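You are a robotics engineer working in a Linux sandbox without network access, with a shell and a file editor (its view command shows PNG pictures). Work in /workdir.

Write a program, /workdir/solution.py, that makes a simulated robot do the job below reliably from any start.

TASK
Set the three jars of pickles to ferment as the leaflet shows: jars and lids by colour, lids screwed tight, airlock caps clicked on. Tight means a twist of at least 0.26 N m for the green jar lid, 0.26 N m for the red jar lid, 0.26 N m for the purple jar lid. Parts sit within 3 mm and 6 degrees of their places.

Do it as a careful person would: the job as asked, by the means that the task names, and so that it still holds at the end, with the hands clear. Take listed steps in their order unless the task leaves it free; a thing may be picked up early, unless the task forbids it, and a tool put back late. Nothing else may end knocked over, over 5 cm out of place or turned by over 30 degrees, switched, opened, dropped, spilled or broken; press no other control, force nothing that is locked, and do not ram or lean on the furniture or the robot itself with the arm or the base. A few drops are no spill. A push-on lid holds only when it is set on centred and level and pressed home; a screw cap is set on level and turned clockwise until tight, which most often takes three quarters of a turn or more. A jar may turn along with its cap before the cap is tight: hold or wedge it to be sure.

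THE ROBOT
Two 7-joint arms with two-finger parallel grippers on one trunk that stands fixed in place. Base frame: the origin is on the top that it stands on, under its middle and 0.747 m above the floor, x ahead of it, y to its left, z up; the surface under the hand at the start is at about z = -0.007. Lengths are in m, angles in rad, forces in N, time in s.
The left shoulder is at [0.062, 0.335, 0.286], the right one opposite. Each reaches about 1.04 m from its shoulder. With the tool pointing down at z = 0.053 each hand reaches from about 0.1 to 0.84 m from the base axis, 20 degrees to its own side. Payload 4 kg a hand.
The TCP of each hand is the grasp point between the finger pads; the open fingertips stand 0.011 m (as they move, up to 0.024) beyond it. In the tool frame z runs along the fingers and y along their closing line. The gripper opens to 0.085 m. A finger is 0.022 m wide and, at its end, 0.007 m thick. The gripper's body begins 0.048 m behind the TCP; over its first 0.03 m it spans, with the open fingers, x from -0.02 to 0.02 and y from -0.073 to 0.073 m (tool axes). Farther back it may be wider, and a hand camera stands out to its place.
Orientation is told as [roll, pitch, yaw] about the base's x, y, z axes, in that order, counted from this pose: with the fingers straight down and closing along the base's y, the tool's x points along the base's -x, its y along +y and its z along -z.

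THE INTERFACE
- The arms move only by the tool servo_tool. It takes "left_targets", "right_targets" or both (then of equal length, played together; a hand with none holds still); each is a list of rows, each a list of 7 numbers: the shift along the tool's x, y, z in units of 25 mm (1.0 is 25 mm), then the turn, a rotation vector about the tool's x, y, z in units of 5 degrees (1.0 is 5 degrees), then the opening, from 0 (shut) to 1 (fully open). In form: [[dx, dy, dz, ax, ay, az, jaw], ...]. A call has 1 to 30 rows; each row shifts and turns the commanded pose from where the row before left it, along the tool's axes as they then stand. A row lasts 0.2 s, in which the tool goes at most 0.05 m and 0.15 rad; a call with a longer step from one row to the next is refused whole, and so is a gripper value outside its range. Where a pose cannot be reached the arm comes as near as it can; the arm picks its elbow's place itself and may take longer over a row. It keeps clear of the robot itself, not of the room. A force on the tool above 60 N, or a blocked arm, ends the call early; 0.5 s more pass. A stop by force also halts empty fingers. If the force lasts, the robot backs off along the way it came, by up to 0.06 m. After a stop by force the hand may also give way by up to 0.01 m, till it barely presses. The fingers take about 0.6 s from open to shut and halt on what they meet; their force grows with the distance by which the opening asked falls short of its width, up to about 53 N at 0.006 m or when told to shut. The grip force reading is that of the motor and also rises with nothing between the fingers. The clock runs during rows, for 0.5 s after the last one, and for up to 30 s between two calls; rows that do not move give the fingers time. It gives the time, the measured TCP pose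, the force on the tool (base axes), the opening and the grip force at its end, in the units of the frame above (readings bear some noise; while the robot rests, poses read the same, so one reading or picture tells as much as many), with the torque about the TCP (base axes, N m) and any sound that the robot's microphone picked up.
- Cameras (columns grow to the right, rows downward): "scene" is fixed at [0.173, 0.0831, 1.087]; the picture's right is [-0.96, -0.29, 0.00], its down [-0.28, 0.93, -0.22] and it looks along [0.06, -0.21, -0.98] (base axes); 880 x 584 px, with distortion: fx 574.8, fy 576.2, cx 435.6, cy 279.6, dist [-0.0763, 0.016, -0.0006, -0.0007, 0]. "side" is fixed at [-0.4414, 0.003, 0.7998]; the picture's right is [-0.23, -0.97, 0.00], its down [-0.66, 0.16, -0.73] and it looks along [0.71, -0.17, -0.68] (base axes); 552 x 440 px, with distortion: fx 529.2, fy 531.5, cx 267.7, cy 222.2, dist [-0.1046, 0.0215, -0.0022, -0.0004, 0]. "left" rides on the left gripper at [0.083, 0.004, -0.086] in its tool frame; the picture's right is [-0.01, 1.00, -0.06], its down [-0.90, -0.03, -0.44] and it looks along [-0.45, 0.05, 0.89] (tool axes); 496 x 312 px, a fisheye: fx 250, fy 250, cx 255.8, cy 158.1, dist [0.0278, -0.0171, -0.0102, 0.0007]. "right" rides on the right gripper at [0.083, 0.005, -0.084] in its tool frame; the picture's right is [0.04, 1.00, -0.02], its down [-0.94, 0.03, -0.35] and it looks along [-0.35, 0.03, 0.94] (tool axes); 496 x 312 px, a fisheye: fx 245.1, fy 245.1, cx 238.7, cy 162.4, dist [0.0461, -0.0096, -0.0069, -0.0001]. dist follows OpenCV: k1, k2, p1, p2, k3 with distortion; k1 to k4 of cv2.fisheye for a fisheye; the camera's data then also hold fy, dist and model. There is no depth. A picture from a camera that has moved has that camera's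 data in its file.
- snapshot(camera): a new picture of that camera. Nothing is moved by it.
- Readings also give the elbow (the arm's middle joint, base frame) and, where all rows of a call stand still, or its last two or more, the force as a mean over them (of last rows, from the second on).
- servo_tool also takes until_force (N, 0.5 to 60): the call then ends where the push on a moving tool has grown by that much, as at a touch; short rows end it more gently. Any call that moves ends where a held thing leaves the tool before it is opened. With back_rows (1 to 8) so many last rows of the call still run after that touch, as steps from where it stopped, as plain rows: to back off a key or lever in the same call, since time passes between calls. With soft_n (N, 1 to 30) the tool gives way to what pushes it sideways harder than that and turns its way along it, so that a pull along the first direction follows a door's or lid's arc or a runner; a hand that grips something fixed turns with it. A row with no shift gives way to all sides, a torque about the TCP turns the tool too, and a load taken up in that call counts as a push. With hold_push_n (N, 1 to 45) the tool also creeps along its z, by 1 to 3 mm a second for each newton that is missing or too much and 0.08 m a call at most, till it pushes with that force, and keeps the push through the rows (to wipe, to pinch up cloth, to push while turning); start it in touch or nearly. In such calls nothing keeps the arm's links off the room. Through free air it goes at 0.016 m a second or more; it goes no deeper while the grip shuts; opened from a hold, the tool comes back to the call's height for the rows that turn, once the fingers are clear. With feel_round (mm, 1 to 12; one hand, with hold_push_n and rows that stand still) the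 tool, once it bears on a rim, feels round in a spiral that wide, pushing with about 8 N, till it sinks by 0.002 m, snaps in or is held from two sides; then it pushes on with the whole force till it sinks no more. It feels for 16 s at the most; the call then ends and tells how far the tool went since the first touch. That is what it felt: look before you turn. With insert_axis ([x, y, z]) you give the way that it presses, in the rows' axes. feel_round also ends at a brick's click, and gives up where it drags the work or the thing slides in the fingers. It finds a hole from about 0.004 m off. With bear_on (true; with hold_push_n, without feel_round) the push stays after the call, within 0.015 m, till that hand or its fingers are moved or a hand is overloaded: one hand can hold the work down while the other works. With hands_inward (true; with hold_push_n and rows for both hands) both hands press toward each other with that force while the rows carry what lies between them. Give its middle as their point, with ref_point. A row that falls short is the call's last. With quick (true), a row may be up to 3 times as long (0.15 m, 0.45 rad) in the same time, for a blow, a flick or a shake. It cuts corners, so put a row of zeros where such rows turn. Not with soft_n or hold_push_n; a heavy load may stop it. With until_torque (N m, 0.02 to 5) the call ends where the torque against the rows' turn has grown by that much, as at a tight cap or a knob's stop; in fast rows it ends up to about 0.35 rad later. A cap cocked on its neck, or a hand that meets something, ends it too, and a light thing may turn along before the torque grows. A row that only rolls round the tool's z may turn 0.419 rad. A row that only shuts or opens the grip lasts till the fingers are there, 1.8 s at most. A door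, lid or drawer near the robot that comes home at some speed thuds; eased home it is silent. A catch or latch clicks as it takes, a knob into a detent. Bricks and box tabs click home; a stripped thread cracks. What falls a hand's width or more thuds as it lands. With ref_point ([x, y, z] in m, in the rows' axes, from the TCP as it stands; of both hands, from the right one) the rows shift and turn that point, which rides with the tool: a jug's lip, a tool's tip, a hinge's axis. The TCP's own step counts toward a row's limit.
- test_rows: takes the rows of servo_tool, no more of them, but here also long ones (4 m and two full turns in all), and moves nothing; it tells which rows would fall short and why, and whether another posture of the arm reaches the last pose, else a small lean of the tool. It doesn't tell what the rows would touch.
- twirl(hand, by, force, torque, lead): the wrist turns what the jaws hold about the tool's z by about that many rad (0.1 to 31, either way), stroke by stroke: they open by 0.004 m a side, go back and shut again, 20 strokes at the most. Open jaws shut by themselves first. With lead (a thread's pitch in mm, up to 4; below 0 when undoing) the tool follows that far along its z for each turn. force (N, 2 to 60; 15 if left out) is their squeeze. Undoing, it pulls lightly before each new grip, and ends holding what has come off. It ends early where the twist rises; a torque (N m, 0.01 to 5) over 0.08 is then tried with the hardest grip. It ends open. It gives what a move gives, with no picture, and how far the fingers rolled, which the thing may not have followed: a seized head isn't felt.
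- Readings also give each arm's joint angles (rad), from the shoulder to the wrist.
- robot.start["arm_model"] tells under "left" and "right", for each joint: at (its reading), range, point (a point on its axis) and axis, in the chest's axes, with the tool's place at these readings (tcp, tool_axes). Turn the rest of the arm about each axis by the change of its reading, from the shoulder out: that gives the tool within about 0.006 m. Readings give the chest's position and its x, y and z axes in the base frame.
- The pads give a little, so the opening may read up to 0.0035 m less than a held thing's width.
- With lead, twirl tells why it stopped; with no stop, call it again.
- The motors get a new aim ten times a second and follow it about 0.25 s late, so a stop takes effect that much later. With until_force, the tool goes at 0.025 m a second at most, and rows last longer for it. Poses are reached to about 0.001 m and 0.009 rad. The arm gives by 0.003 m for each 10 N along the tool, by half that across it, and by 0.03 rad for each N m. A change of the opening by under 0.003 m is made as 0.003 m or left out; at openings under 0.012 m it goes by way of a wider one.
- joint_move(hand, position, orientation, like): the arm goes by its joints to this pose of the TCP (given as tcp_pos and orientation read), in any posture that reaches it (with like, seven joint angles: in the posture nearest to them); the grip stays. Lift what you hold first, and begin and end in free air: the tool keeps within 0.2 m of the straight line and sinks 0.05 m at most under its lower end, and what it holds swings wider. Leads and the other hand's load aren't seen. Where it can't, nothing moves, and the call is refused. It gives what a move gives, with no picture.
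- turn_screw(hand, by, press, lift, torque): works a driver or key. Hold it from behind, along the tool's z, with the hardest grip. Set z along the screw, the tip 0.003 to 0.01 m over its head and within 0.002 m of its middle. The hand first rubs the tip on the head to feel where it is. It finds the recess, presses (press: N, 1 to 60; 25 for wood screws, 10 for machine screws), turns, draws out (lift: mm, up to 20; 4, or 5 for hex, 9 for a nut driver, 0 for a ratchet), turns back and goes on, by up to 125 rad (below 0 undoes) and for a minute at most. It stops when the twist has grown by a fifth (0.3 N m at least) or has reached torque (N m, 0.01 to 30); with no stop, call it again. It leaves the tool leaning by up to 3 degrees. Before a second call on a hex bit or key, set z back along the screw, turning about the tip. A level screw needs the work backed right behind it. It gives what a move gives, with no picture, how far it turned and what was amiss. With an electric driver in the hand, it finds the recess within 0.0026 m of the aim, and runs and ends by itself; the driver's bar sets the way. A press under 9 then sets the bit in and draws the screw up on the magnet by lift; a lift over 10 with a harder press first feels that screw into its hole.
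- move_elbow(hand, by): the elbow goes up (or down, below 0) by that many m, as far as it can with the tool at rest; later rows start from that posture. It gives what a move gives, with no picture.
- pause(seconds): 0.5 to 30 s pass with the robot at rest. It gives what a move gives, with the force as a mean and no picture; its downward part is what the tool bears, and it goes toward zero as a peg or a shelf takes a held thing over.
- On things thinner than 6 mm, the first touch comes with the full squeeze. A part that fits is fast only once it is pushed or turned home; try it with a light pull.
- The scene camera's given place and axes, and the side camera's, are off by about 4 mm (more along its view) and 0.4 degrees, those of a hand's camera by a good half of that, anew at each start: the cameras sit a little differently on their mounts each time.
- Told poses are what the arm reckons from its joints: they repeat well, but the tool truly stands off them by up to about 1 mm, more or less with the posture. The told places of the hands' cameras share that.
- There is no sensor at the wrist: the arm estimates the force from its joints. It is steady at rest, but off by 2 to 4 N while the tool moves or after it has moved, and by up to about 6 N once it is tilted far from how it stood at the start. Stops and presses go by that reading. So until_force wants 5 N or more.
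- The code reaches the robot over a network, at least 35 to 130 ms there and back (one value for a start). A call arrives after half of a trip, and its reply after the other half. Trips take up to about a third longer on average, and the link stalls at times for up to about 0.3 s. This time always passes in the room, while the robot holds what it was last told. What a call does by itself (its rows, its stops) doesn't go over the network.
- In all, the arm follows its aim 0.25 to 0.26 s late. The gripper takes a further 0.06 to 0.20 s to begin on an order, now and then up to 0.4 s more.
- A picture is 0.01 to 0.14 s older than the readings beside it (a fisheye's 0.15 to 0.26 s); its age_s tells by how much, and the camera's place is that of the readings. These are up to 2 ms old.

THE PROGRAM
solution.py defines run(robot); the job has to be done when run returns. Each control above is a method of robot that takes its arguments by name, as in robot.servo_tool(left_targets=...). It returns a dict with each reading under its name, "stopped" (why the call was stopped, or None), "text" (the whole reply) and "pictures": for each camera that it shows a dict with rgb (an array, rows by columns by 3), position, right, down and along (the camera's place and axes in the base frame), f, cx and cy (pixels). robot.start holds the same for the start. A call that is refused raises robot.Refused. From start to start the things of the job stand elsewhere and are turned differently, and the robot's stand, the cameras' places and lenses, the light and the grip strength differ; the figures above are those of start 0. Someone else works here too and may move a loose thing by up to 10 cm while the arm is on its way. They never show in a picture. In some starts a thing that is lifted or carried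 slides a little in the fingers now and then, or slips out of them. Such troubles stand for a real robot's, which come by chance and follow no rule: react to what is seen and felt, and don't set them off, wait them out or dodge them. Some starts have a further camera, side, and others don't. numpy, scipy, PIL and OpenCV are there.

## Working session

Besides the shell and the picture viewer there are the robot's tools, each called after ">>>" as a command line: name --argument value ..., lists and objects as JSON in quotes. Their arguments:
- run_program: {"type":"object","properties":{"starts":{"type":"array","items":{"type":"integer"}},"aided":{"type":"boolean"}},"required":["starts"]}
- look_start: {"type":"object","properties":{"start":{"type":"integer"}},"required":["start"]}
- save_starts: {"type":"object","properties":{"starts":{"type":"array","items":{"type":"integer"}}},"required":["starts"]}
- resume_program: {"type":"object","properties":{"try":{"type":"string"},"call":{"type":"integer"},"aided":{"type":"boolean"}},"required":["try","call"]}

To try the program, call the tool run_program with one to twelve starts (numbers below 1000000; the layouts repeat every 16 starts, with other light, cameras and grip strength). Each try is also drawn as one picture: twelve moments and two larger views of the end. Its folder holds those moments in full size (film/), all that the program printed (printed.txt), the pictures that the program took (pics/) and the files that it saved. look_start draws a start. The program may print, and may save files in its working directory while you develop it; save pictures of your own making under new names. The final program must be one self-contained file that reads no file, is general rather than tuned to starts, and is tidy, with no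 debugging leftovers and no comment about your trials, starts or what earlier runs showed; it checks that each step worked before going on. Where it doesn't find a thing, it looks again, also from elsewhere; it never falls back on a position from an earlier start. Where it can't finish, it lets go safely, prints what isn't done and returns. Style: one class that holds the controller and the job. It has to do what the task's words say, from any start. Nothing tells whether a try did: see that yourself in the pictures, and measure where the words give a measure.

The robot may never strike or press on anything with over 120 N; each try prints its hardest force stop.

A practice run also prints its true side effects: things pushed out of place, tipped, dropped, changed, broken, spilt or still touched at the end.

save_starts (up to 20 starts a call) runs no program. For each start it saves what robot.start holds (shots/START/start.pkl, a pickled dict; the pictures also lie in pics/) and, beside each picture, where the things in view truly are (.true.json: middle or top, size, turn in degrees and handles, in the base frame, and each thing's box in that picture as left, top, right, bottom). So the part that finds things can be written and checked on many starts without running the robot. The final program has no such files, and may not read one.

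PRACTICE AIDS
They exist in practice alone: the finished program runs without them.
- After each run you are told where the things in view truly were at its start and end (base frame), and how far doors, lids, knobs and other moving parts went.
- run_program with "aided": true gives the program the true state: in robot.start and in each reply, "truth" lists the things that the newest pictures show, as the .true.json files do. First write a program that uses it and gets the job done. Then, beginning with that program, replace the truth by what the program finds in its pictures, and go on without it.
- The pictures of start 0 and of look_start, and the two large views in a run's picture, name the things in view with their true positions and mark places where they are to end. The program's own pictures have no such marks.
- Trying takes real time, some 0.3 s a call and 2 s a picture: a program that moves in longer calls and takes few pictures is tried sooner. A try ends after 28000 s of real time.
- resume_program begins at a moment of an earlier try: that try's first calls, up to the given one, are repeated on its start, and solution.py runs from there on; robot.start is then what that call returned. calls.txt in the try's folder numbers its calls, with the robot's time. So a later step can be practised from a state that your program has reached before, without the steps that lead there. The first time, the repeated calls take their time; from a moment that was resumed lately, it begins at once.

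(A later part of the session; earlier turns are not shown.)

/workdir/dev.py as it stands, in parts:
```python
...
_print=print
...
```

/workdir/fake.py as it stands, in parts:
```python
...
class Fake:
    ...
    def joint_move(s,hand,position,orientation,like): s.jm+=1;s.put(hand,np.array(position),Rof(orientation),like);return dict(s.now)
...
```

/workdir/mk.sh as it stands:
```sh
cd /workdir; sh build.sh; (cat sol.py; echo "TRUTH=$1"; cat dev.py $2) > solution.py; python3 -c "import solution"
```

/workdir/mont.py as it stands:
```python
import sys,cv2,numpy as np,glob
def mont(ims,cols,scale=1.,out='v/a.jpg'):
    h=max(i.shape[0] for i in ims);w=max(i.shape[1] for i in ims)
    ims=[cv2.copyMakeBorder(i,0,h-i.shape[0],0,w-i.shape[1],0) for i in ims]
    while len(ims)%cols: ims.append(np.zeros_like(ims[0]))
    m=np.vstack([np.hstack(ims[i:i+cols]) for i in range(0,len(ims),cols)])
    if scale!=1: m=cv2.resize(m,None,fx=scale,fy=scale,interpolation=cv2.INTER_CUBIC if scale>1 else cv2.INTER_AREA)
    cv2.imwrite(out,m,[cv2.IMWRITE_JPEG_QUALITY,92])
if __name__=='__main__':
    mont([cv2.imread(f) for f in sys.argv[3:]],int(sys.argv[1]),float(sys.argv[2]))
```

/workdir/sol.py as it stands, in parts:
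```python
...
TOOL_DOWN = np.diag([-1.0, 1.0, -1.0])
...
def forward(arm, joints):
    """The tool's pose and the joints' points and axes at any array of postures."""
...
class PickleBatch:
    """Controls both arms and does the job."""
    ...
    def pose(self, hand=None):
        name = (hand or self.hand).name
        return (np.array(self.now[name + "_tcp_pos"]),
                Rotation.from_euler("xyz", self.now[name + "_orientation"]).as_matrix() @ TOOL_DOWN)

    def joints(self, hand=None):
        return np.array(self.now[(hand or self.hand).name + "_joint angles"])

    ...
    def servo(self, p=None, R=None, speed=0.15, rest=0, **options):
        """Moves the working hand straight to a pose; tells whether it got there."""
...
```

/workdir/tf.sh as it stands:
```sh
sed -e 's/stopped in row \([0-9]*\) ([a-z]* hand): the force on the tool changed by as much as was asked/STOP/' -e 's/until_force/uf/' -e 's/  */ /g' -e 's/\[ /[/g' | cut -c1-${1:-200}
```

```bash
cd /workdir && sed -n 76,104p runs/015_start51/trace.txt | sh tf.sh 200; echo; sed -n 624,660p runs/015_start51/trace.txt | sh tf.sh 200
```

```text
PICK airlock None [559.9 -335.5 -0.6] right lean0/0 cost7.3 DETOUR
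 112 t231.0 servo r [741.9 -229.7 241.2] F [-2. -0.2 0.5] w44.9
 113 t239.7 joint r [613.4 -382.7 132.2] F [-0.3 1.3 0.8] w44.9 dq0.03
 114 t240.8 joint r [592.8 -383.9 91.3] F [-1.8 -0.7 -0.2] w44.9 dq0.04
 117 t242.8 servo r [559.3 -335.9 92.1] F [-0.5 0.3 -1.8] w44.9
 measure 5 [29, 30] airlock [559.8 -335.3 25.8] tilt[0. 0.] yaw-41.5 sc0.935 su0.97 se1.00 | err[-0.2 0.7 -0.2] tilt0 yaw82.0 moved [-0.1 0.3 0.1]
 measure 6 [29, 30] airlock [559.8 -335.3 25.8] tilt[0. 0.] yaw-41.5 sc0.935 su0.97 se1.00 | err[-0.2 0.7 -0.2] tilt0 yaw82.0 moved [-0.1 0.3 0.1]
 measure 7 [29, 30] airlock [559.8 -335.3 25.8] tilt[0. 0.] yaw-41.5 sc0.935 su0.97 se1.00 | err[-0.2 0.7 -0.2] tilt0 yaw82.0 moved [-0.1 0.3 0.1]
 120 t244.7 servo r [560.2 -335. 81.5] F [-1.2 0.4 -0.7] w44.9
 121 t246.7 servo r [559.8 -335. 46.1] F [-0.5 0.8 -1.1] w44.9 uf=7
 122 t248.0 servo r [559.8 -335. 46. ] F [-0.4 0.9 -0.8] w26.4
 measure_held 8 [31] airlock [560. -335.3 25.9] tilt[-0.1 0.1] yaw-41.5 sc0.937 su1.00 se0.55 | err[0. 0.7 -0.1] tilt0 yaw82.0 moved [0.1 -0.1 0. ]
 LOAD airlock [559.9 -335.2 25.8] tilt[-0.1 0.1] yaw-41.5 sc0.935 su0.97 se1.00 | err[-0.1 0.8 -0.2] tilt0 yaw82.0
 125 t250.1 servo r [560. -335.5 66. ] F [-1. 0.2 -1. ] w26.4
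 126 t251.2 servo r [559.4 -335.6 112.1] F [0.5 -0.4 -1.7] w26.4
 measure_held 9 [32] airlock [560.2 -335.8 91.1] tilt[-0.1 0.1] yaw-41.5 sc0.939 su0.97 se0.53 | err[0.2 0.2 -0.9] tilt0 yaw82.0 moved [0.2 0.1 -0.3]
 LOAD airlock [559.9 -335.8 91.2] tilt[-0.1 0.1] yaw-41.5 sc0.935 su0.97 se1.00 | err[-0.1 0.2 -0.8] tilt0 yaw82.0
 129 t253.7 joint r [560.4 -333.4 152.3] F [-0.6 0.6 -0.6] w26.4 dq0.03
REFUSED joint_move it found no way there; nothing moved {'position': [0.35, -0.299, 0.3], 'like': [-0.846, 0.664, -0.0, 2.126, -0.882, 1.725, -2.412]}
!! flip airlock: it found no way there; nothing moved
 130 t255.3 servo r [560.4 -332.7 202.2] F [-1.4 1.2 -1.6] w26.4
 131 t270.0 joint r [505.4 -556.4 120.2] F [-0.8 -0.3 -1.5] w26.4 dq0.05
 measure_held 10 [33] airlock [505.8 -556.6 95.5] tilt[-0.2 -0.2] yaw0.2 sc0.932 su1.00 se0.52 | err[-0.2 0.4 -0.5] tilt0 yaw135.0 moved [0. -0.2 -4.6]
 SLID [0. -0.2 4.6] [0. 0. 0.] airlock [505.7 -556.6 95.6] tilt[-0.1 -0.1] yaw0.2 sc0.935 su0.97 se1.00 | err[-0.3 0.4 -0.4] tilt0 yaw135.0
 134 t274.1 servo r [505. -557.7 56.6] F [-1. 0.8 -1.9] w26.4 uf=7
 135 t276.5 servo r [505.3 -558.9 44.9] F [-0.9 0. -0.7] w26.4 uf=8 STOP
 short 0.3 put_down
 136 t277.8 servo r [505.3 -558.9 44.8] F [-0.8 0. -1. ] w41.1
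 137 t279.0 servo r [504.8 -557.7 89. ] F [-0.7 0. -1.9] w41.1

PICK press None [271.3 -232.1 12.8] left lean0/128 cost8.1 DETOUR
 720 t1240.9 servo l [354.4 73.1 247.8] F [-1.1 -1.4 1.6] w57.2
 721 t1252.3 joint l [319.6 -261.1 128.4] F [0.1 -1.5 1.3] w57.2 dq0.06
 722 t1253.3 joint l [321.2 -260.4 88.3] F [-1. -1.2 0.7] w57.2 dq0.06
 725 t1255.3 servo l [269.5 -230.9 88.7] F [1. -1.6 0.4] w57.2
 measure 92 [170, 171] press [263.3 -226.7 5. ] tilt[-39.9 21.2] yaw-118.0 sc0.935 su0.95 se1.00 | err[0.3 0.3 1. ] tilt128 yaw62.0 moved [1.1 0.6 0.2]
 measure 93 [170, 171] press [263.3 -226.7 5. ] tilt[-39.9 21.2] yaw-118.0 sc0.935 su0.95 se1.00 | err[0.3 0.3 1. ] tilt128 yaw62.0 moved [1.1 0.6 0.2]
 measure 94 [170, 171] press [263.3 -226.7 5. ] tilt[-39.9 21.2] yaw-118.0 sc0.935 su0.95 se1.00 | err[0.3 0.3 1. ] tilt128 yaw62.0 moved [1.1 0.6 0.2]
 728 t1257.5 servo l [271.3 -230.8 78.5] F [-1. -0.4 -0.1] w57.2
 729 t1260.2 servo l [270.3 -230.1 23.8] F [0.5 -1.9 0.1] w57.2 uf=7
 730 t1262.0 servo l [270.6 -230.7 24.7] F [0.8 -1.6 0.1] w39.6
 measure_held 95 [172] press [264. -225.9 4.9] tilt[-39.6 21.7] yaw-118.6 sc0.959 su0.43 se0.86 | err[1. 1.1 0.9] tilt128 yaw62.0 moved [0.9 0.6 0.1]
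 LOAD press [263.3 -226.7 5. ] tilt[-39.8 21.4] yaw-118.1 sc0.935 su0.95 se1.00 | err[0.3 0.3 1. ] tilt128 yaw62.0
 733 t1263.8 servo l [270.8 -230.9 30.4] F [0. -1.2 0.3] w39.6
 734 t1265.2 servo l [270.7 -230.7 94.5] F [0.4 -1. -0.1] w39.6
 measure_held 96 [173] press [264. -226.1 75. ] tilt[-39.6 21.7] yaw-118.6 sc0.970 su0.41 se0.85 | err[1. 0.9 1. ] tilt128 yaw62.0 moved [0. 0.1 0.6]
 LOAD press [263.4 -227.1 74.7] tilt[-39.8 21.4] yaw-118.1 sc0.935 su0.95 se1.00 | err[0.4 -0.1 0.7] tilt128 yaw62.0
 737 t1271.2 joint l [545.2 -115. 277.3] F [-1.4 -1.9 -0.9] w39.6 dq0.03
REFUSED joint_move it found no way there; nothing moved {'position': [0.45, -0.001, 0.401], 'like': [0.385, -0.005, -0.0, 2.242, 1.2, -0.584, 0.099]}
!! purple jar, press: it found no way there; nothing moved
 738 t1272.8 servo l [545. -115. 327.2] F [0.2 -0.9 0. ] w39.6
 739 t1275.6 joint l [176.8 -112.4 103.6] F [1.5 -1.9 0.3] w39.6 dq0.05
 measure_held 97 [174] press [169.5 -115.6 83.5] tilt[-39.2 -22.2] yaw-60.5 sc0.978 su0.33 se0.86 | err[-0.5 1.4 0.5] tilt128 yaw120.0 moved [-0. 0. 0.]
 LOAD press [170. -116.5 83.8] tilt[-39. -22.5] yaw-60.0 sc0.935 su0.95 se1.00 | err[0. 0.5 0.8] tilt128 yaw120.0
 742 t1280.0 servo l [178.1 -111.7 35.1] F [-0.6 -1.9 1.7] w39.6 uf=7
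 743 t1282.2 servo l [178.4 -112.1 24.6] F [-0.5 -1.7 2.5] w39.6 uf=8 STOP
 744 t1283.3 servo l [178.4 -112.1 24.6] F [-1. -2.1 1.9] w39.6 uf=8 STOP
 short 1.0 put_down
 745 t1284.5 servo l [178.3 -112.1 24.6] F [-0.8 -2.5 1. ] w44.9
 746 t1285.8 servo l [177.9 -111.9 89. ] F [-0.2 -1.9 -0.1] w44.9
 747 t1286.8 servo l [178.2 -111.4 114. ] F [1. -1.8 0.4] w44.9
 748 t1287.9 joint l [197.5 -111.5 154.2] F [-0.2 -1.4 -0.1] w44.9 dq0.05
 749 t1290.8 joint l [509.6 -138.5 158. ] F [-0.4 -1.6 0.4] w44.9 dq0.01
 measure 98 [175] press [485.3 -185.9 88.8] tilt[0. 0.] yaw-32.5 sc0.935 su0.21 se1.00 | err[70.3 -67.9 -0.2] tilt0 yaw-41.0 moved [-0.2 -4.9 0. ]
 752 t1292.9 servo l [485. -180.7 158.5] F [0.6 -1.2 0.3] w44.9
 INSPECT press None
 753 t1294.4 servo l [484.9 -180.8 158.7] F [0.6 -0.7 0.1] w84.7
```

```bash
cd /workdir && cat > x_t.py <<'EOF'

def run(robot):
    j=PickleBatch(robot)
    j.hand=h=j.hands[1] if robot.start['t']<500 else j.hands[0]
    b=np.array([-0.846, 0.664, -0.0, 2.126, -0.882, 1.725, -2.412] if robot.start['t']<500 else [0.385, -0.005, -0.0, 2.242, 1.2, -0.584, 0.099])
    a=j.joints();np.set_printoptions(precision=3)
    _print(a,forward(h.arm,np.linspace(a,b,6)).p)
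    for q in np.linspace(a,b,5)[1:]:
        at=forward(h.arm,q);ang=Rotation.from_matrix(at.R@TOOL_DOWN).as_euler('xyz')
        try:
            j.now=robot.joint_move(hand=h.name,position=at.p.tolist(),orientation=ang.tolist(),like=q.tolist());_print('ok',q,j.joints())
        except robot.Refused as e:
            _print('ref',q,e);h.aim=j.pose();h.opening=0;_print(j.servo(at.p,at.R),j.joints(),j.now['text'][:200])
EOF
sh mk.sh 0 x_t.py; grep -n -m1 -B26 -A6 "spot is not free" runs/015_start72/trace.txt | sh tf.sh 190; cat d4.py; cat dv.py
```

```text
185- 217 t425.9 servo r [397.2 -437. 92.8] F [0.7 -0.7 -0.8] w5.6
186- measure_held 26 [46] press [397.2 -437.1 66.4] tilt[0. -0.2] yaw14.2 sc0.943 su0.71 se0.51 | err[0.2 -0.1 -0.6] tilt0 yaw-166.0 moved [0. -0.3 -0.5]
187- LOAD press [396.9 -436.9 66.7] tilt[0.1 -0.2] yaw14.2 sc0.928 su0.97 se1.00 | err[-0.1 0.1 -0.3] tilt0 yaw-166.0
188- 220 t430.0 joint r [338. -306.3 199.4] F [-1.9 0.3 -0.4] w5.6 dq0.02
189- 221 t432.3 joint r [349.4 -199. 399.5] F [-1.4 3.2 -1.5] w5.6 dq0.07
190- measure_held 27 [47] press [356.5 -176.4 389.9] tilt[-15.6 -51. ] yaw-7.7 sc0.938 su0.68 se0.52 | err[0.5 0.6 -0.1] tilt69 yaw172.0 moved [-0.1 0.1 -0. ]
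191- LOAD press [356.5 -176.3 389.8] tilt[-15.6 -51.1] yaw-7.6 sc0.928 su0.97 se1.00 | err[0.5 0.7 -0.2] tilt69 yaw172.0
192- 224 t434.8 servo l [136.6 351.9 416.1] F [-0.5 -2.5 2.2] w57.3
193- 225 t437.4 joint l [277.5 147.3 418.6] F [-1.9 -0.5 1.4] w57.3 dq0.04
194- 226 t439.9 joint l [349. -39.6 447.8] F [-2.4 -2.5 3. ] w57.3 dq0.09
195- 227 t441.1 servo l [355.3 -119.5 408.5] F [-1.6 -1.4 4.5] w57.3
196- 228 t443.2 servo l [358.5 -155.5 391.4] F [-1.3 -0.4 2.3] w57.3 uf=7
197- 229 t444.6 servo l [359. -155. 391.1] F [-1.2 -1.9 2.1] w39.2
198- 230 t446.1 servo r [350.1 -198.8 399.3] F [-1.1 4. -0.9] w85.1
199- 231 t448.5 servo l [349.7 -39.4 449.1] F [-1.5 -5.5 2.3] w39.2
200- 232 t450.8 joint r [220.4 -232.4 380.8] F [0.2 2.6 -0.7] w85.1 dq0.00
201- 233 t453.1 joint r [136.3 -352.2 415.8] F [1. -0.6 -1.2] w85.1 dq0.04
202- measure_held 28 [48] press [348.5 -60.7 446.3] tilt[-15.5 -51.1] yaw-7.7 sc0.915 su0.23 se0.67 | err[1.5 0.3 -1.7] tilt69 yaw172.0 moved [0.7 0.5 -1.2]
203- LOAD press [347.7 -61.3 447.6] tilt[-15.6 -51.1] yaw-7.7 sc0.928 su0.97 se1.00 | err[0.7 -0.3 -0.4] tilt69 yaw172.0
204- 236 t457.2 joint l [338.4 4.3 234.9] F [0. -1.2 3.2] w39.2 dq0.03
205- 237 t459.9 joint l [365.1 54.8 100.4] F [-0.2 -1.3 1.1] w39.2 dq0.03
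206- measure_held 29 [49] press [365.1 46.9 92.3] tilt[-0.1 -45.2] yaw-0.1 sc0.952 su0.30 se0.65 | err[0.1 1.9 10.3] tilt128 yaw180.0 moved [0.1 0. 11.5]
207- SLID [0. 0.1 -11.5] [0. 0. 0.] press [365. 45.6 92.7] tilt[-0.1 -45.2] yaw-0.1 sc0.928 su0.97 se1.00 | err[-0. 0.6 10.7] tilt128 yaw180.0
208- 240 t464.8 servo l [365.7 55.3 21.4] F [-0.6 -1.2 1.5] w39.2 uf=7
209- 241 t466.0 servo l [365.6 55.3 21.1] F [-1.2 -0.5 1.5] w39.2 uf=8 STOP
210- short 11.7 put_down
211:!! flip press: the spot is not free
212- 242 t467.6 servo l [365.3 55.7 71.7] F [-1.7 -2.3 -0.8] w39.2
213- 243 t471.5 joint l [472.5 -3.7 128.9] F [-2.7 -1.7 -0.2] w39.2 dq0.00
214- 244 t472.5 joint l [473.1 -3. 88.9] F [-2.9 0.4 2.1] w39.2 dq0.01
215- measure_held 30 [50] press [466.6 -7.3 79.1] tilt[-39.2 -22.6] yaw-60.0 sc0.947 su0.20 se0.63 | err[1.6 0.7 9.1] tilt128 yaw120.0 moved [0.1 -0. -2. ]
216- SLID [0.1 0.1 2. ] [0. 0. 0.] press [465.4 -7.8 79.4] tilt[-39.2 -22.5] yaw-60.0 sc0.928 su0.97 se1.00 | err[0.4 0.2 9.4] tilt128 yaw120.0
217- 247 t476.9 servo l [474. -2.1 23.6] F [-0.1 -1.1 2.5] w39.2 uf=7
from dv import *;import sol
from multiprocessing import Pool
_ex=sol.examined;DBG=[]
def ex(v,g):
    r=_ex(v,g);DBG.append(r);return r
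sol.examined=ex
def one(run):
  out=[]
  for S in surveys(run):
    T=survey_truth(S);t0=time.time();DBG.clear();s=run[2:3]+'_'+run[9:]
    L=find_loose([v for v in S.views if v.cam!='scene'],S.crate,[S.leaflet]+[p for k in S.stacks for p in k.parts])
    tl=lambda o:{0:'',90:'L',128:'T',180:'I'}[round(np.degrees(np.arccos(np.clip(o.R[2,2],-1,1))))]
    for kind in ("jar","lid","cap","press","stand","airlock"):
        s+=' |'+kind[0]
        for o in L:
            if o.kind!=kind: continue
            H=dict(jar=JAR,press=PRESS,airlock=AIRLOCK,cap=CAP,lid=LID,stand=STAND)[o.kind].top;c=placed(o,H/2*Z)
            d=min([length(t.raw['centre']-c)*1e3 for t in T if t.kind==kind] or [0])
            s+=f' {o.score*100:.0f}{tl(o)}'+(f'(d{d:.0f})' if d>3 else '')
        rest=sorted([o for o in DBG if o.kind==kind!='stand' and not any(l.kind==kind and length(l.p-o.p)<.008 and tl(l)==tl(o) for l in L)],key=lambda o:-o.score)
        for t in sorted({tl(o) for o in rest}):
            o=[o for o in rest if tl(o)==t][0];near=min(L,key=lambda l:length(solids_of(l)[0].p-solids_of(o)[0].p),default=None)
            if o.score>.15: s+=f' x{o.score*100:.0f}{t}'+(near.kind[0] if near and length(solids_of(near)[0].p-solids_of(o)[0].p)<.03 else '')
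    out.append(s+' %.0fs'%(time.time()-t0))
  return '\n'.join(out)
if __name__=='__main__':
    cv2.setNumThreads(1)
    for s in Pool(2).imap(one,[os.path.basename(p) for a in sys.argv[1:] for p in sorted(glob.glob('runs/'+a))]): print(s,flush=True)
from sol import *
import pickle,glob,time,sys,json,os
from mont import mont
np.set_printoptions(precision=3,suppress=True,linewidth=170)
def Rof(o): return Rotation.from_euler('xyz',o).as_matrix()@TOOL_DOWN
def oldlog(path):
    out=[]
    for tag,cam,r,last in pickle.load(open(path,'rb')):
        v=make_view(r['pictures'][cam]);v.rgb=r['pictures'][cam]['rgb'];v.truth=r.get('truth');v.cam=cam;v.tag=tag
        if cam in('left','right'): v.tool_R=Rof(last[cam+'_orientation']);v.tool_p=np.array(last[cam+'_tcp_pos']);v.w=last[cam+'_grip_width']
        out.append(v)
    return out
def draw(v,things,half=60,zoom=3,centre=None,whole=False):
    if not isinstance(things,(list,tuple)): things=[things]
    im=cv2.resize(np.ascontiguousarray((v.rgb[...,::-1]*(0.6+0.4*v.free[...,None])).astype(np.uint8)),None,fx=zoom,fy=zoom,interpolation=cv2.INTER_CUBIC)
    for t in things[::-1]:
        px=project(v,placed(t,outline(t,v)[:,:3]))
        for q in px: cv2.circle(im,tuple(int(x) for x in np.round((np.clip(q,-999,3000)+.5)*zoom-.5)),1,(0,0,255),-1)
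    if whole: return im
    c=px.mean(0) if centre is None else project(v,centre)
    return cv2.getRectSubPix(im,(int(2*half*zoom),)*2,tuple(float(x) for x in np.round(np.clip(c,0,v.rgb.shape[1::-1])*zoom)))
KIND={'cucumber pickle jar':('jar','green'),'pepper pickle jar':('jar','red'),'cabbage pickle jar':('jar','purple'),'pickle press':('press',None),'airlock':('airlock',None),'airlock cap':('cap',None),'green jar lid':('lid','green'),'red jar lid':('lid','red'),'purple jar lid':('lid','purple'),'airlock stand':('stand',None)}
def true_things(T,scale):
    out=[]
    for t in T or []:
        if t['name'] in KIND:
            k,c=KIND[t['name']];H=dict(jar=JAR,press=PRESS,airlock=AIRLOCK,cap=CAP,lid=LID,stand=STAND)[k].top*scale*MM
            out.append(Record(kind=k,colour=c,p=np.array(t['centre'])-Z*H/2,R=about(Z,np.radians(t['yaw'])),scale=scale,tilt=t['tilt'],raw=t))
    return out
def start_views(i):
    st=pickle.load(open(f'shots/{i}/start.pkl','rb'));A={h:arm_model(st,h) for h in('left','right')};V={}
    for c,pic in st['pictures'].items():
        v=make_view(pic);v.rgb=pic['rgb']
        v=masked(v,trunk_solids(A.values()))
        for h in A:
            if h==c: b=hand_balls(st[h+'_grip_width']);b=b[b[:,3]<.02];hide_balls(v,st[h+'_tcp_pos']+b[:,:3]@Rof(st[h+'_orientation']).T,b[:,3])
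            else: v=masked(v,arm_solids(A[h],np.array(st[h+'_joint angles'])))
        V[c]=v
    return st,V
def load(run):
    V,EV=pickle.load(open(f'/workdir/runs/{run}/log.pkl','rb'));return V,EV
def getview(V,i,free=None,p=None,R=None):
    e=V[i];rgb=cv2.imdecode(e['png'],1);v=Record(**e['view']);v.rgb=rgb;v.cam=e['cam'];v.tag=e['tag'];v.truth=e['truth']
    v.tone=np.log(cv2.GaussianBlur(rgb.astype(np.float32),(0,0),.7)+14)@TO_TONE
    v.free=np.unpackbits(e['free'] if free is None else free)[:rgb.shape[0]*rgb.shape[1]].reshape(rgb.shape[:2]).astype(np.float32)
    if p is not None: v.p,v.R=p,R
    return v
def surveys(run):
    V,EV=load(run)
    return [Record(views=[getview(V,i,None,p,R) for i,p,R in e[1]],crate=e[2],leaflet=e[3],stacks=e[4],run=run) for e in EV if e[0]=='detect']
def survey_truth(S):
    out=[]
    for v in S.views[::-1]:
        for t in true_things(v.truth,S.crate.scale):
            if all(o.kind!=t.kind or length(o.p-t.p)>.015 for o in out): out.append(t)
    return out
```

>>> resume_program --try "015_start51" --call 129

```text
start 51: the program ran to its end; ended at 270 s after 4 calls; force stops 0; side effects: none; picture: runs/016_start51/film.png
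truly, at the start (base frame, m): cucumber pickle jar middle [0.253, 0.221, 0.046], turned -8.0 degrees; pickle press middle [0.512, -0.434, 0.007], turned -177.0 degrees; airlock middle [0.527, -0.286, 0.026], turned 85.0 degrees; pepper pickle jar middle [0.13, 0.118, 0.046], turned 139.0 degrees; pickle press middle [0.178, -0.151, 0.007], turned 57.0 degrees; airlock middle [0.56, -0.336, 0.026], turned 82.0 degrees; cabbage pickle jar middle [0.235, -0.1, 0.046], turned -91.0 degrees; pickle press middle [0.314, 0.02, 0.007], turned -4.0 degrees; airlock middle [0.779, -0.306, 0.02], turned 30.0 degrees; green jar lid middle [0.326, -0.197, 0.007], turned 56.0 degrees; airlock cap middle [0.602, -0.162, -0.001], turned -17.0 degrees; red jar lid middle [0.334, -0.382, 0.007], turned -32.0 degrees; airlock cap middle [0.635, -0.27, -0.001], turned -22.0 degrees; purple jar lid middle [0.391, -0.435, 0.007], turned 84.0 degrees; airlock cap middle [0.744, -0.22, -0.001], turned -120.0 degrees; airlock stand middle [0.56, -0.336, 0.003], turned -56.0 degrees
truly, at the end (base frame, m): cucumber pickle jar middle [0.253, 0.221, 0.046], turned -8.0 degrees; pickle press middle [0.512, -0.434, 0.007], turned -177.0 degrees; airlock middle [0.527, -0.286, 0.026], turned 85.0 degrees; pepper pickle jar middle [0.13, 0.118, 0.046], turned 139.0 degrees; pickle press middle [0.178, -0.151, 0.007], turned 57.0 degrees; airlock middle [0.43, -0.345, 0.02], turned -17.0 degrees; cabbage pickle jar middle [0.235, -0.1, 0.046], turned -91.0 degrees; pickle press middle [0.314, 0.02, 0.007], turned -4.0 degrees; airlock middle [0.779, -0.306, 0.02], turned 30.0 degrees; green jar lid middle [0.326, -0.197, 0.007], turned 56.0 degrees; airlock cap middle [0.602, -0.162, -0.001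], turned -17.0 degrees; red jar lid middle [0.334, -0.382, 0.007], turned -32.0 degrees; airlock cap middle [0.635, -0.27, -0.001], turned -22.0 degrees; purple jar lid middle [0.391, -0.435, 0.007], turned 84.0 degrees; airlock cap middle [0.744, -0.22, -0.001], turned -120.0 degrees; airlock stand middle [0.56, -0.336, 0.003], turned -56.0 degrees
[ 0.007  0.597  0.026  1.553 -0.016  0.99   2.178] [[ 0.561 -0.333  0.152]
 [ 0.463 -0.35   0.131]
 [ 0.387 -0.336  0.142]
 [ 0.345 -0.31   0.179]
 [ 0.336 -0.292  0.235]
 [ 0.35  -0.299  0.3  ]]
ok [-0.206  0.614  0.019  1.696 -0.232  1.174  1.03 ] [-0.204  0.618  0.019  1.689 -0.23   1.18   1.03 ]
ok [-0.419  0.631  0.013  1.839 -0.449  1.357 -0.117] [-0.199  0.59   0.054  1.765 -0.262  1.216  0.456]
ok [-0.633  0.647  0.006  1.983 -0.665  1.541 -1.264] [-0.63   0.648  0.007  1.983 -0.665  1.541 -1.264]
ok [-0.846  0.664 -0.     2.126 -0.882  1.725 -2.412] [-0.824  0.665  0.031  2.128 -0.885  1.74  -2.393]
```

>>> resume_program --try "015_start51" --call 737

```text
start 51: the program ran to its end; ended at 1272 s after 4 calls; force stops 0; side effects: pk press0 is still touched; pk press2 was dropped, not set down; picture: runs/017_start51/film.png
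truly, at the start (base frame, m): cucumber pickle jar middle [0.253, 0.221, 0.046], turned -8.0 degrees; pickle press middle [0.512, -0.434, 0.007], turned -177.0 degrees; airlock middle [0.527, -0.286, 0.026], turned 85.0 degrees; pepper pickle jar middle [0.13, 0.118, 0.046], turned 139.0 degrees; pickle press middle [0.178, -0.151, 0.007], turned 57.0 degrees; airlock middle [0.56, -0.336, 0.026], turned 82.0 degrees; cabbage pickle jar middle [0.235, -0.1, 0.046], turned -91.0 degrees; pickle press middle [0.314, 0.02, 0.007], turned -4.0 degrees; airlock middle [0.779, -0.306, 0.02], turned 30.0 degrees; green jar lid middle [0.326, -0.197, 0.007], turned 56.0 degrees; airlock cap middle [0.602, -0.162, -0.001], turned -17.0 degrees; red jar lid middle [0.334, -0.382, 0.007], turned -32.0 degrees; airlock cap middle [0.635, -0.27, -0.001], turned -22.0 degrees; purple jar lid middle [0.391, -0.435, 0.007], turned 84.0 degrees; airlock cap middle [0.744, -0.22, -0.001], turned -120.0 degrees; airlock stand middle [0.56, -0.336, 0.003], turned -56.0 degrees
truly, at the end (base frame, m): cucumber pickle jar middle [0.343, -0.055, 0.053], turned 48.0 degrees; pickle press middle [0.456, -0.021, 0.397], turned -178.0 degrees; airlock middle [0.527, -0.286, 0.026], turned 85.0 degrees; pepper pickle jar middle [0.064, 0.179, 0.027], turned -42.0 degrees; pickle press middle [0.343, -0.055, 0.089], turned -41.0 degrees; airlock middle [0.506, -0.558, 0.02], turned 135.0 degrees; cabbage pickle jar middle [0.486, -0.181, 0.053], turned -132.0 degrees; pickle press middle [0.415, -0.118, 0.015], turned -41.0 degrees; airlock middle [0.779, -0.306, 0.02], turned 30.0 degrees; green jar lid middle [0.66, -0.294, 0.007], turned 140.0 degrees; airlock cap middle [0.602,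 -0.162, -0.001], turned -17.0 degrees; red jar lid middle [0.334, -0.382, 0.007], turned -32.0 degrees; airlock cap middle [0.056, -0.161, -0.001], turned -61.0 degrees; purple jar lid middle [0.391, -0.435, 0.007], turned 84.0 degrees; airlock cap middle [0.744, -0.22, -0.001], turned -120.0 degrees; pickle batch leaflet middle [0.645, 0.025, 0.126], turned -45.0 degrees
[ 0.799  0.438 -0.007  1.714  0.599  0.246  1.271] [[ 0.546 -0.116  0.277]
 [ 0.557 -0.087  0.315]
 [ 0.552 -0.06   0.347]
 [ 0.531 -0.037  0.373]
 [ 0.497 -0.017  0.391]
 [ 0.45  -0.001  0.401]]
ok [ 0.696  0.327 -0.005  1.846  0.749  0.039  0.978] [ 0.693  0.326 -0.007  1.848  0.757  0.035  0.97 ]
ok [ 0.592  0.216 -0.004  1.978  0.899 -0.169  0.685] [ 0.553  0.218 -0.049  1.979  0.862 -0.162  0.73 ]
ok [ 0.489  0.106 -0.002  2.11   1.05  -0.376  0.392] [ 0.464  0.106 -0.033  2.107  1.047 -0.365  0.398]
ok [ 0.385 -0.005 -0.     2.242  1.2   -0.584  0.099] [ 0.37  -0.005 -0.01   2.239  1.216 -0.585  0.087]
```

```bash
cd /workdir && grep -h -B1 "SLID" runs/01[1-5]*/trace.txt | grep -v "^--" | sed -e 's/.*measure_held [0-9]* \[[0-9]*\] \([a-z]*\).* su\([0-9.]*\) .*/\1 su\2/' -e 's/ *SLID \(\[[^]]*\]\).*| \(err\[[^]]*\]\).*/\1 \2/' | paste - - | cut -c1-110; cat s11.py; export OMP_NUM_THREADS=1; python3 s11.py "[('015_start59',3,(0.1,0.12,0.03)),('015_start59',4,(0.1,0.12,0.03))]"
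```

```text
cap su1.00	[-0.7  0.   1.5] err[-0.1  1.  -0.8]
cap su1.00	[-0.9  0.2  1.7] err[ 0.5  0.2 -1.9]
cap su0.92	[ 0.8  0.  -1.3] err[ 0.1 -0.5  0.6]
cap su0.78	[ 0.5 -0.2 -2. ] err[ 1.1 -1.   2.8]
cap su1.00	[-0.8  0.2  2.2] err[ 0.4 -0.3  0.9]
cap su1.00	[-2.   0.3  1.9] err[-2.4  0.6 -1.5]
cap su0.97	[ 0.5  0.  -1.4] err[-1.7  0.  -1.1]
jar su0.39	[ 0.2 -0.1  1.4] err[ 1.3 -1.2 -1.4]
jar su0.37	[-1.3  0.  -1.1] err[ 1.9 -1.  -0.6]
cap su0.96	[-1.5 -0.5  2.1] err[-0.3 -1.6 -1.9]
cap su1.00	[-1.3  0.2  1.6] err[-1.3 -0.4 -2. ]
press su0.66	[ 0.8  0.5 -1.2] err[-1.1  0.5  1.6]
cap su0.99	[-0.5  0.1  1.7] err[-0.2  1.7 -2.3]
press su0.71	[ 0.3  0.1 -0.8] err[-0.5 -1.2 -0.2]
cap su0.92	[-0.9 -0.4  1.2] err[ 0.4 -0.1 -0.6]
cap su1.00	[-0.8  0.   1.4] err[-1.2  0.8 -1.7]
cap su0.86	[-1.   0.1  1.3] err[-1.4 -1.  -0.8]
jar su0.51	    SLID [-0.6  0.  -2.6] [-0.  -1.5  0. ] jar [ 428.  -489.6  131.7] tilt[ 1.5 -0.4] yaw-23.1 sc0.
jar su0.74	[-0.3 -0.   1.7] err[-0.4  0.4 -0.1]
press su0.63	[1.  0.2 1.2] err[ 0.5 -0.2  2.1]
press su0.65	    SLID [-0.2 -0.1  2.7] [-0.   1.6  0. ] press [ 427.5 -487.6   87.3] tilt[-1.8  0.3] yaw-6.2 s
airlock su0.78	[-0.3  0.   2.4] err[-2.1 -0.2 -2.4]
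airlock su0.78	[ 0.5 -0.  -0.9] err[-0.1 -0.3 -1.4]
cap su0.92	[-1.4 -0.   2. ] err[-2.  -0.1 -2.2]
jar su0.86	[-0.7  0.2  3.6] err[ 0.3 -0.1  0.2]
airlock su0.73	[-0.8 -0.   1.7] err[ 0.  -0.1 -2. ]
airlock su0.76	[-2.3 -0.1  2.2] err[-0.3 -1.2 -2.8]
airlock su0.81	[-0.6  0.1  1.8] err[-0.9  0.5 -1.7]
cap su1.00	[-1.1 -0.1  1. ] err[ 0.4 -0.1 -0.8]
airlock su0.63	[-0.  -0.1  0.9] err[-0.4  2.  -0.4]
cap su1.00	[-1.3  0.1  1.1] err[ 0.   1.2 -1. ]
cap su1.00	[-1.   0.1  1.3] err[ 0.7  0.9 -1.2]
jar su0.94	[ 0.7 -0.   3.2] err[-0.3  0.2 -0.5]
cap su0.99	[-1.6  0.   1.2] err[-0.9  0.2 -1.3]
cap su0.96	[-1.   0.1  1.2] err[-0.2 -0.9 -1.2]
press su0.90	[0.1 0.2 3.5] err[ 0.3 -0.6  0.9]
cap su0.83	[ 0.1  0.2 -2.1] err[0.5 0.3 2. ]
cap su1.00	[-0.1  0.2  1.8] err[ 0.9 -0.4 -0.4]
cap su1.00	[-6.6  0.1  9.5] err[ 5.5 -8.8 -8.2]
cap su0.93	[-3.5 -0.2  6.7] err[-4.6  2.1 -7.4]
press su0.14	    SLID [0.  0.  2.1] [-0. -0. -0.] press [ 498.3 -454.9   85.1] tilt[-22.8  38.9] yaw-149.8 sc0
lid su0.96	[ 0.1  0.2 -7.4] err[ 0.3 -0.9  0.3]
airlock su0.84	[ 2.9 -0.1 -2.1] err[0.6 1.3 5.8]
airlock su0.84	[-1.6  0.1  1.7] err[1.  1.6 5.5]
airlock su0.85	[-1.4 -0.1  1.5] err[1.3 1.6 3.9]
airlock su0.84	[ 7.9 -0.2 -4.3] err[1.  1.8 8.1]
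airlock su0.83	[-1.8  0.1  1.9] err[0.6 1.4 5.4]
press su0.56	    SLID [ 2.3 -0.  -0.9] [-0. -0. -0.] press [ 350.3 -121.7  303.7] tilt[  0.1 -49.3] yaw0.2 sc0
airlock su0.46	[-10.9  -0.    2.2] err[-0.4 -1.9 -0.3]
airlock su0.43	[ 0.3 -0.1  2.2] err[-1.4 -1.4 -2.7]
press su0.52	    SLID [-1.8 -0.2  9.1] [ -0.  -10.6  -0. ] press [354.8  33.3  78. ] tilt[-9.2  5.4] yaw-30.0 
airlock su0.58	[4.8 0.  3.1] err[ 0.3  0.1 -1.3]
airlock su1.00	[ 0.  -0.2  4.6] err[-0.3  0.4 -0.4]
lid su0.98	[-0.   0.  -5.4] err[-0.2  0.2 -0.1]
lid su0.95	[-0.   0.1 -5.1] err[-0.2  0.   0.2]
press su0.83	    SLID [ 0.  -0.   2.5] [0. 0. 0.] press [ 627.  -126.4   78.8] tilt[-0.  45.1] yaw-180.0 sc0.9
airlock su0.97	[-0.1  0.5 -1.9] err[0.1 0.7 0.3]
press su0.30	[  0.    0.1 -11.5] err[-0.   0.6 10.7]
press su0.20	[0.1 0.1 2. ] err[0.4 0.2 9.4]
from dv import *
ims=[]
for run,n,q in eval(sys.argv[1]):
    V,EV=load(run);e=[e for e in EV if e[0]=='detect'][n];views=[getview(V,i,None,p,R) for i,p,R in e[1]]
    q=np.array(q);vs=sorted(views,key=lambda v:-steepness(v,q[None])[0])[:5]
    print([(t['name'],t['centre'],t['tilt'],t['yaw']) for t in vs[0].truth or [] if length(t['centre']-q)<.05])
    for v in vs:
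        c=project(v,q);im=cv2.getRectSubPix(np.ascontiguousarray(v.rgb[...,::-1]),(110,110),tuple(map(float,c)));ims.append(cv2.resize(im,None,fx=2,fy=2,interpolation=cv2.INTER_CUBIC))
mont(ims,5,1)
[]
[]
```

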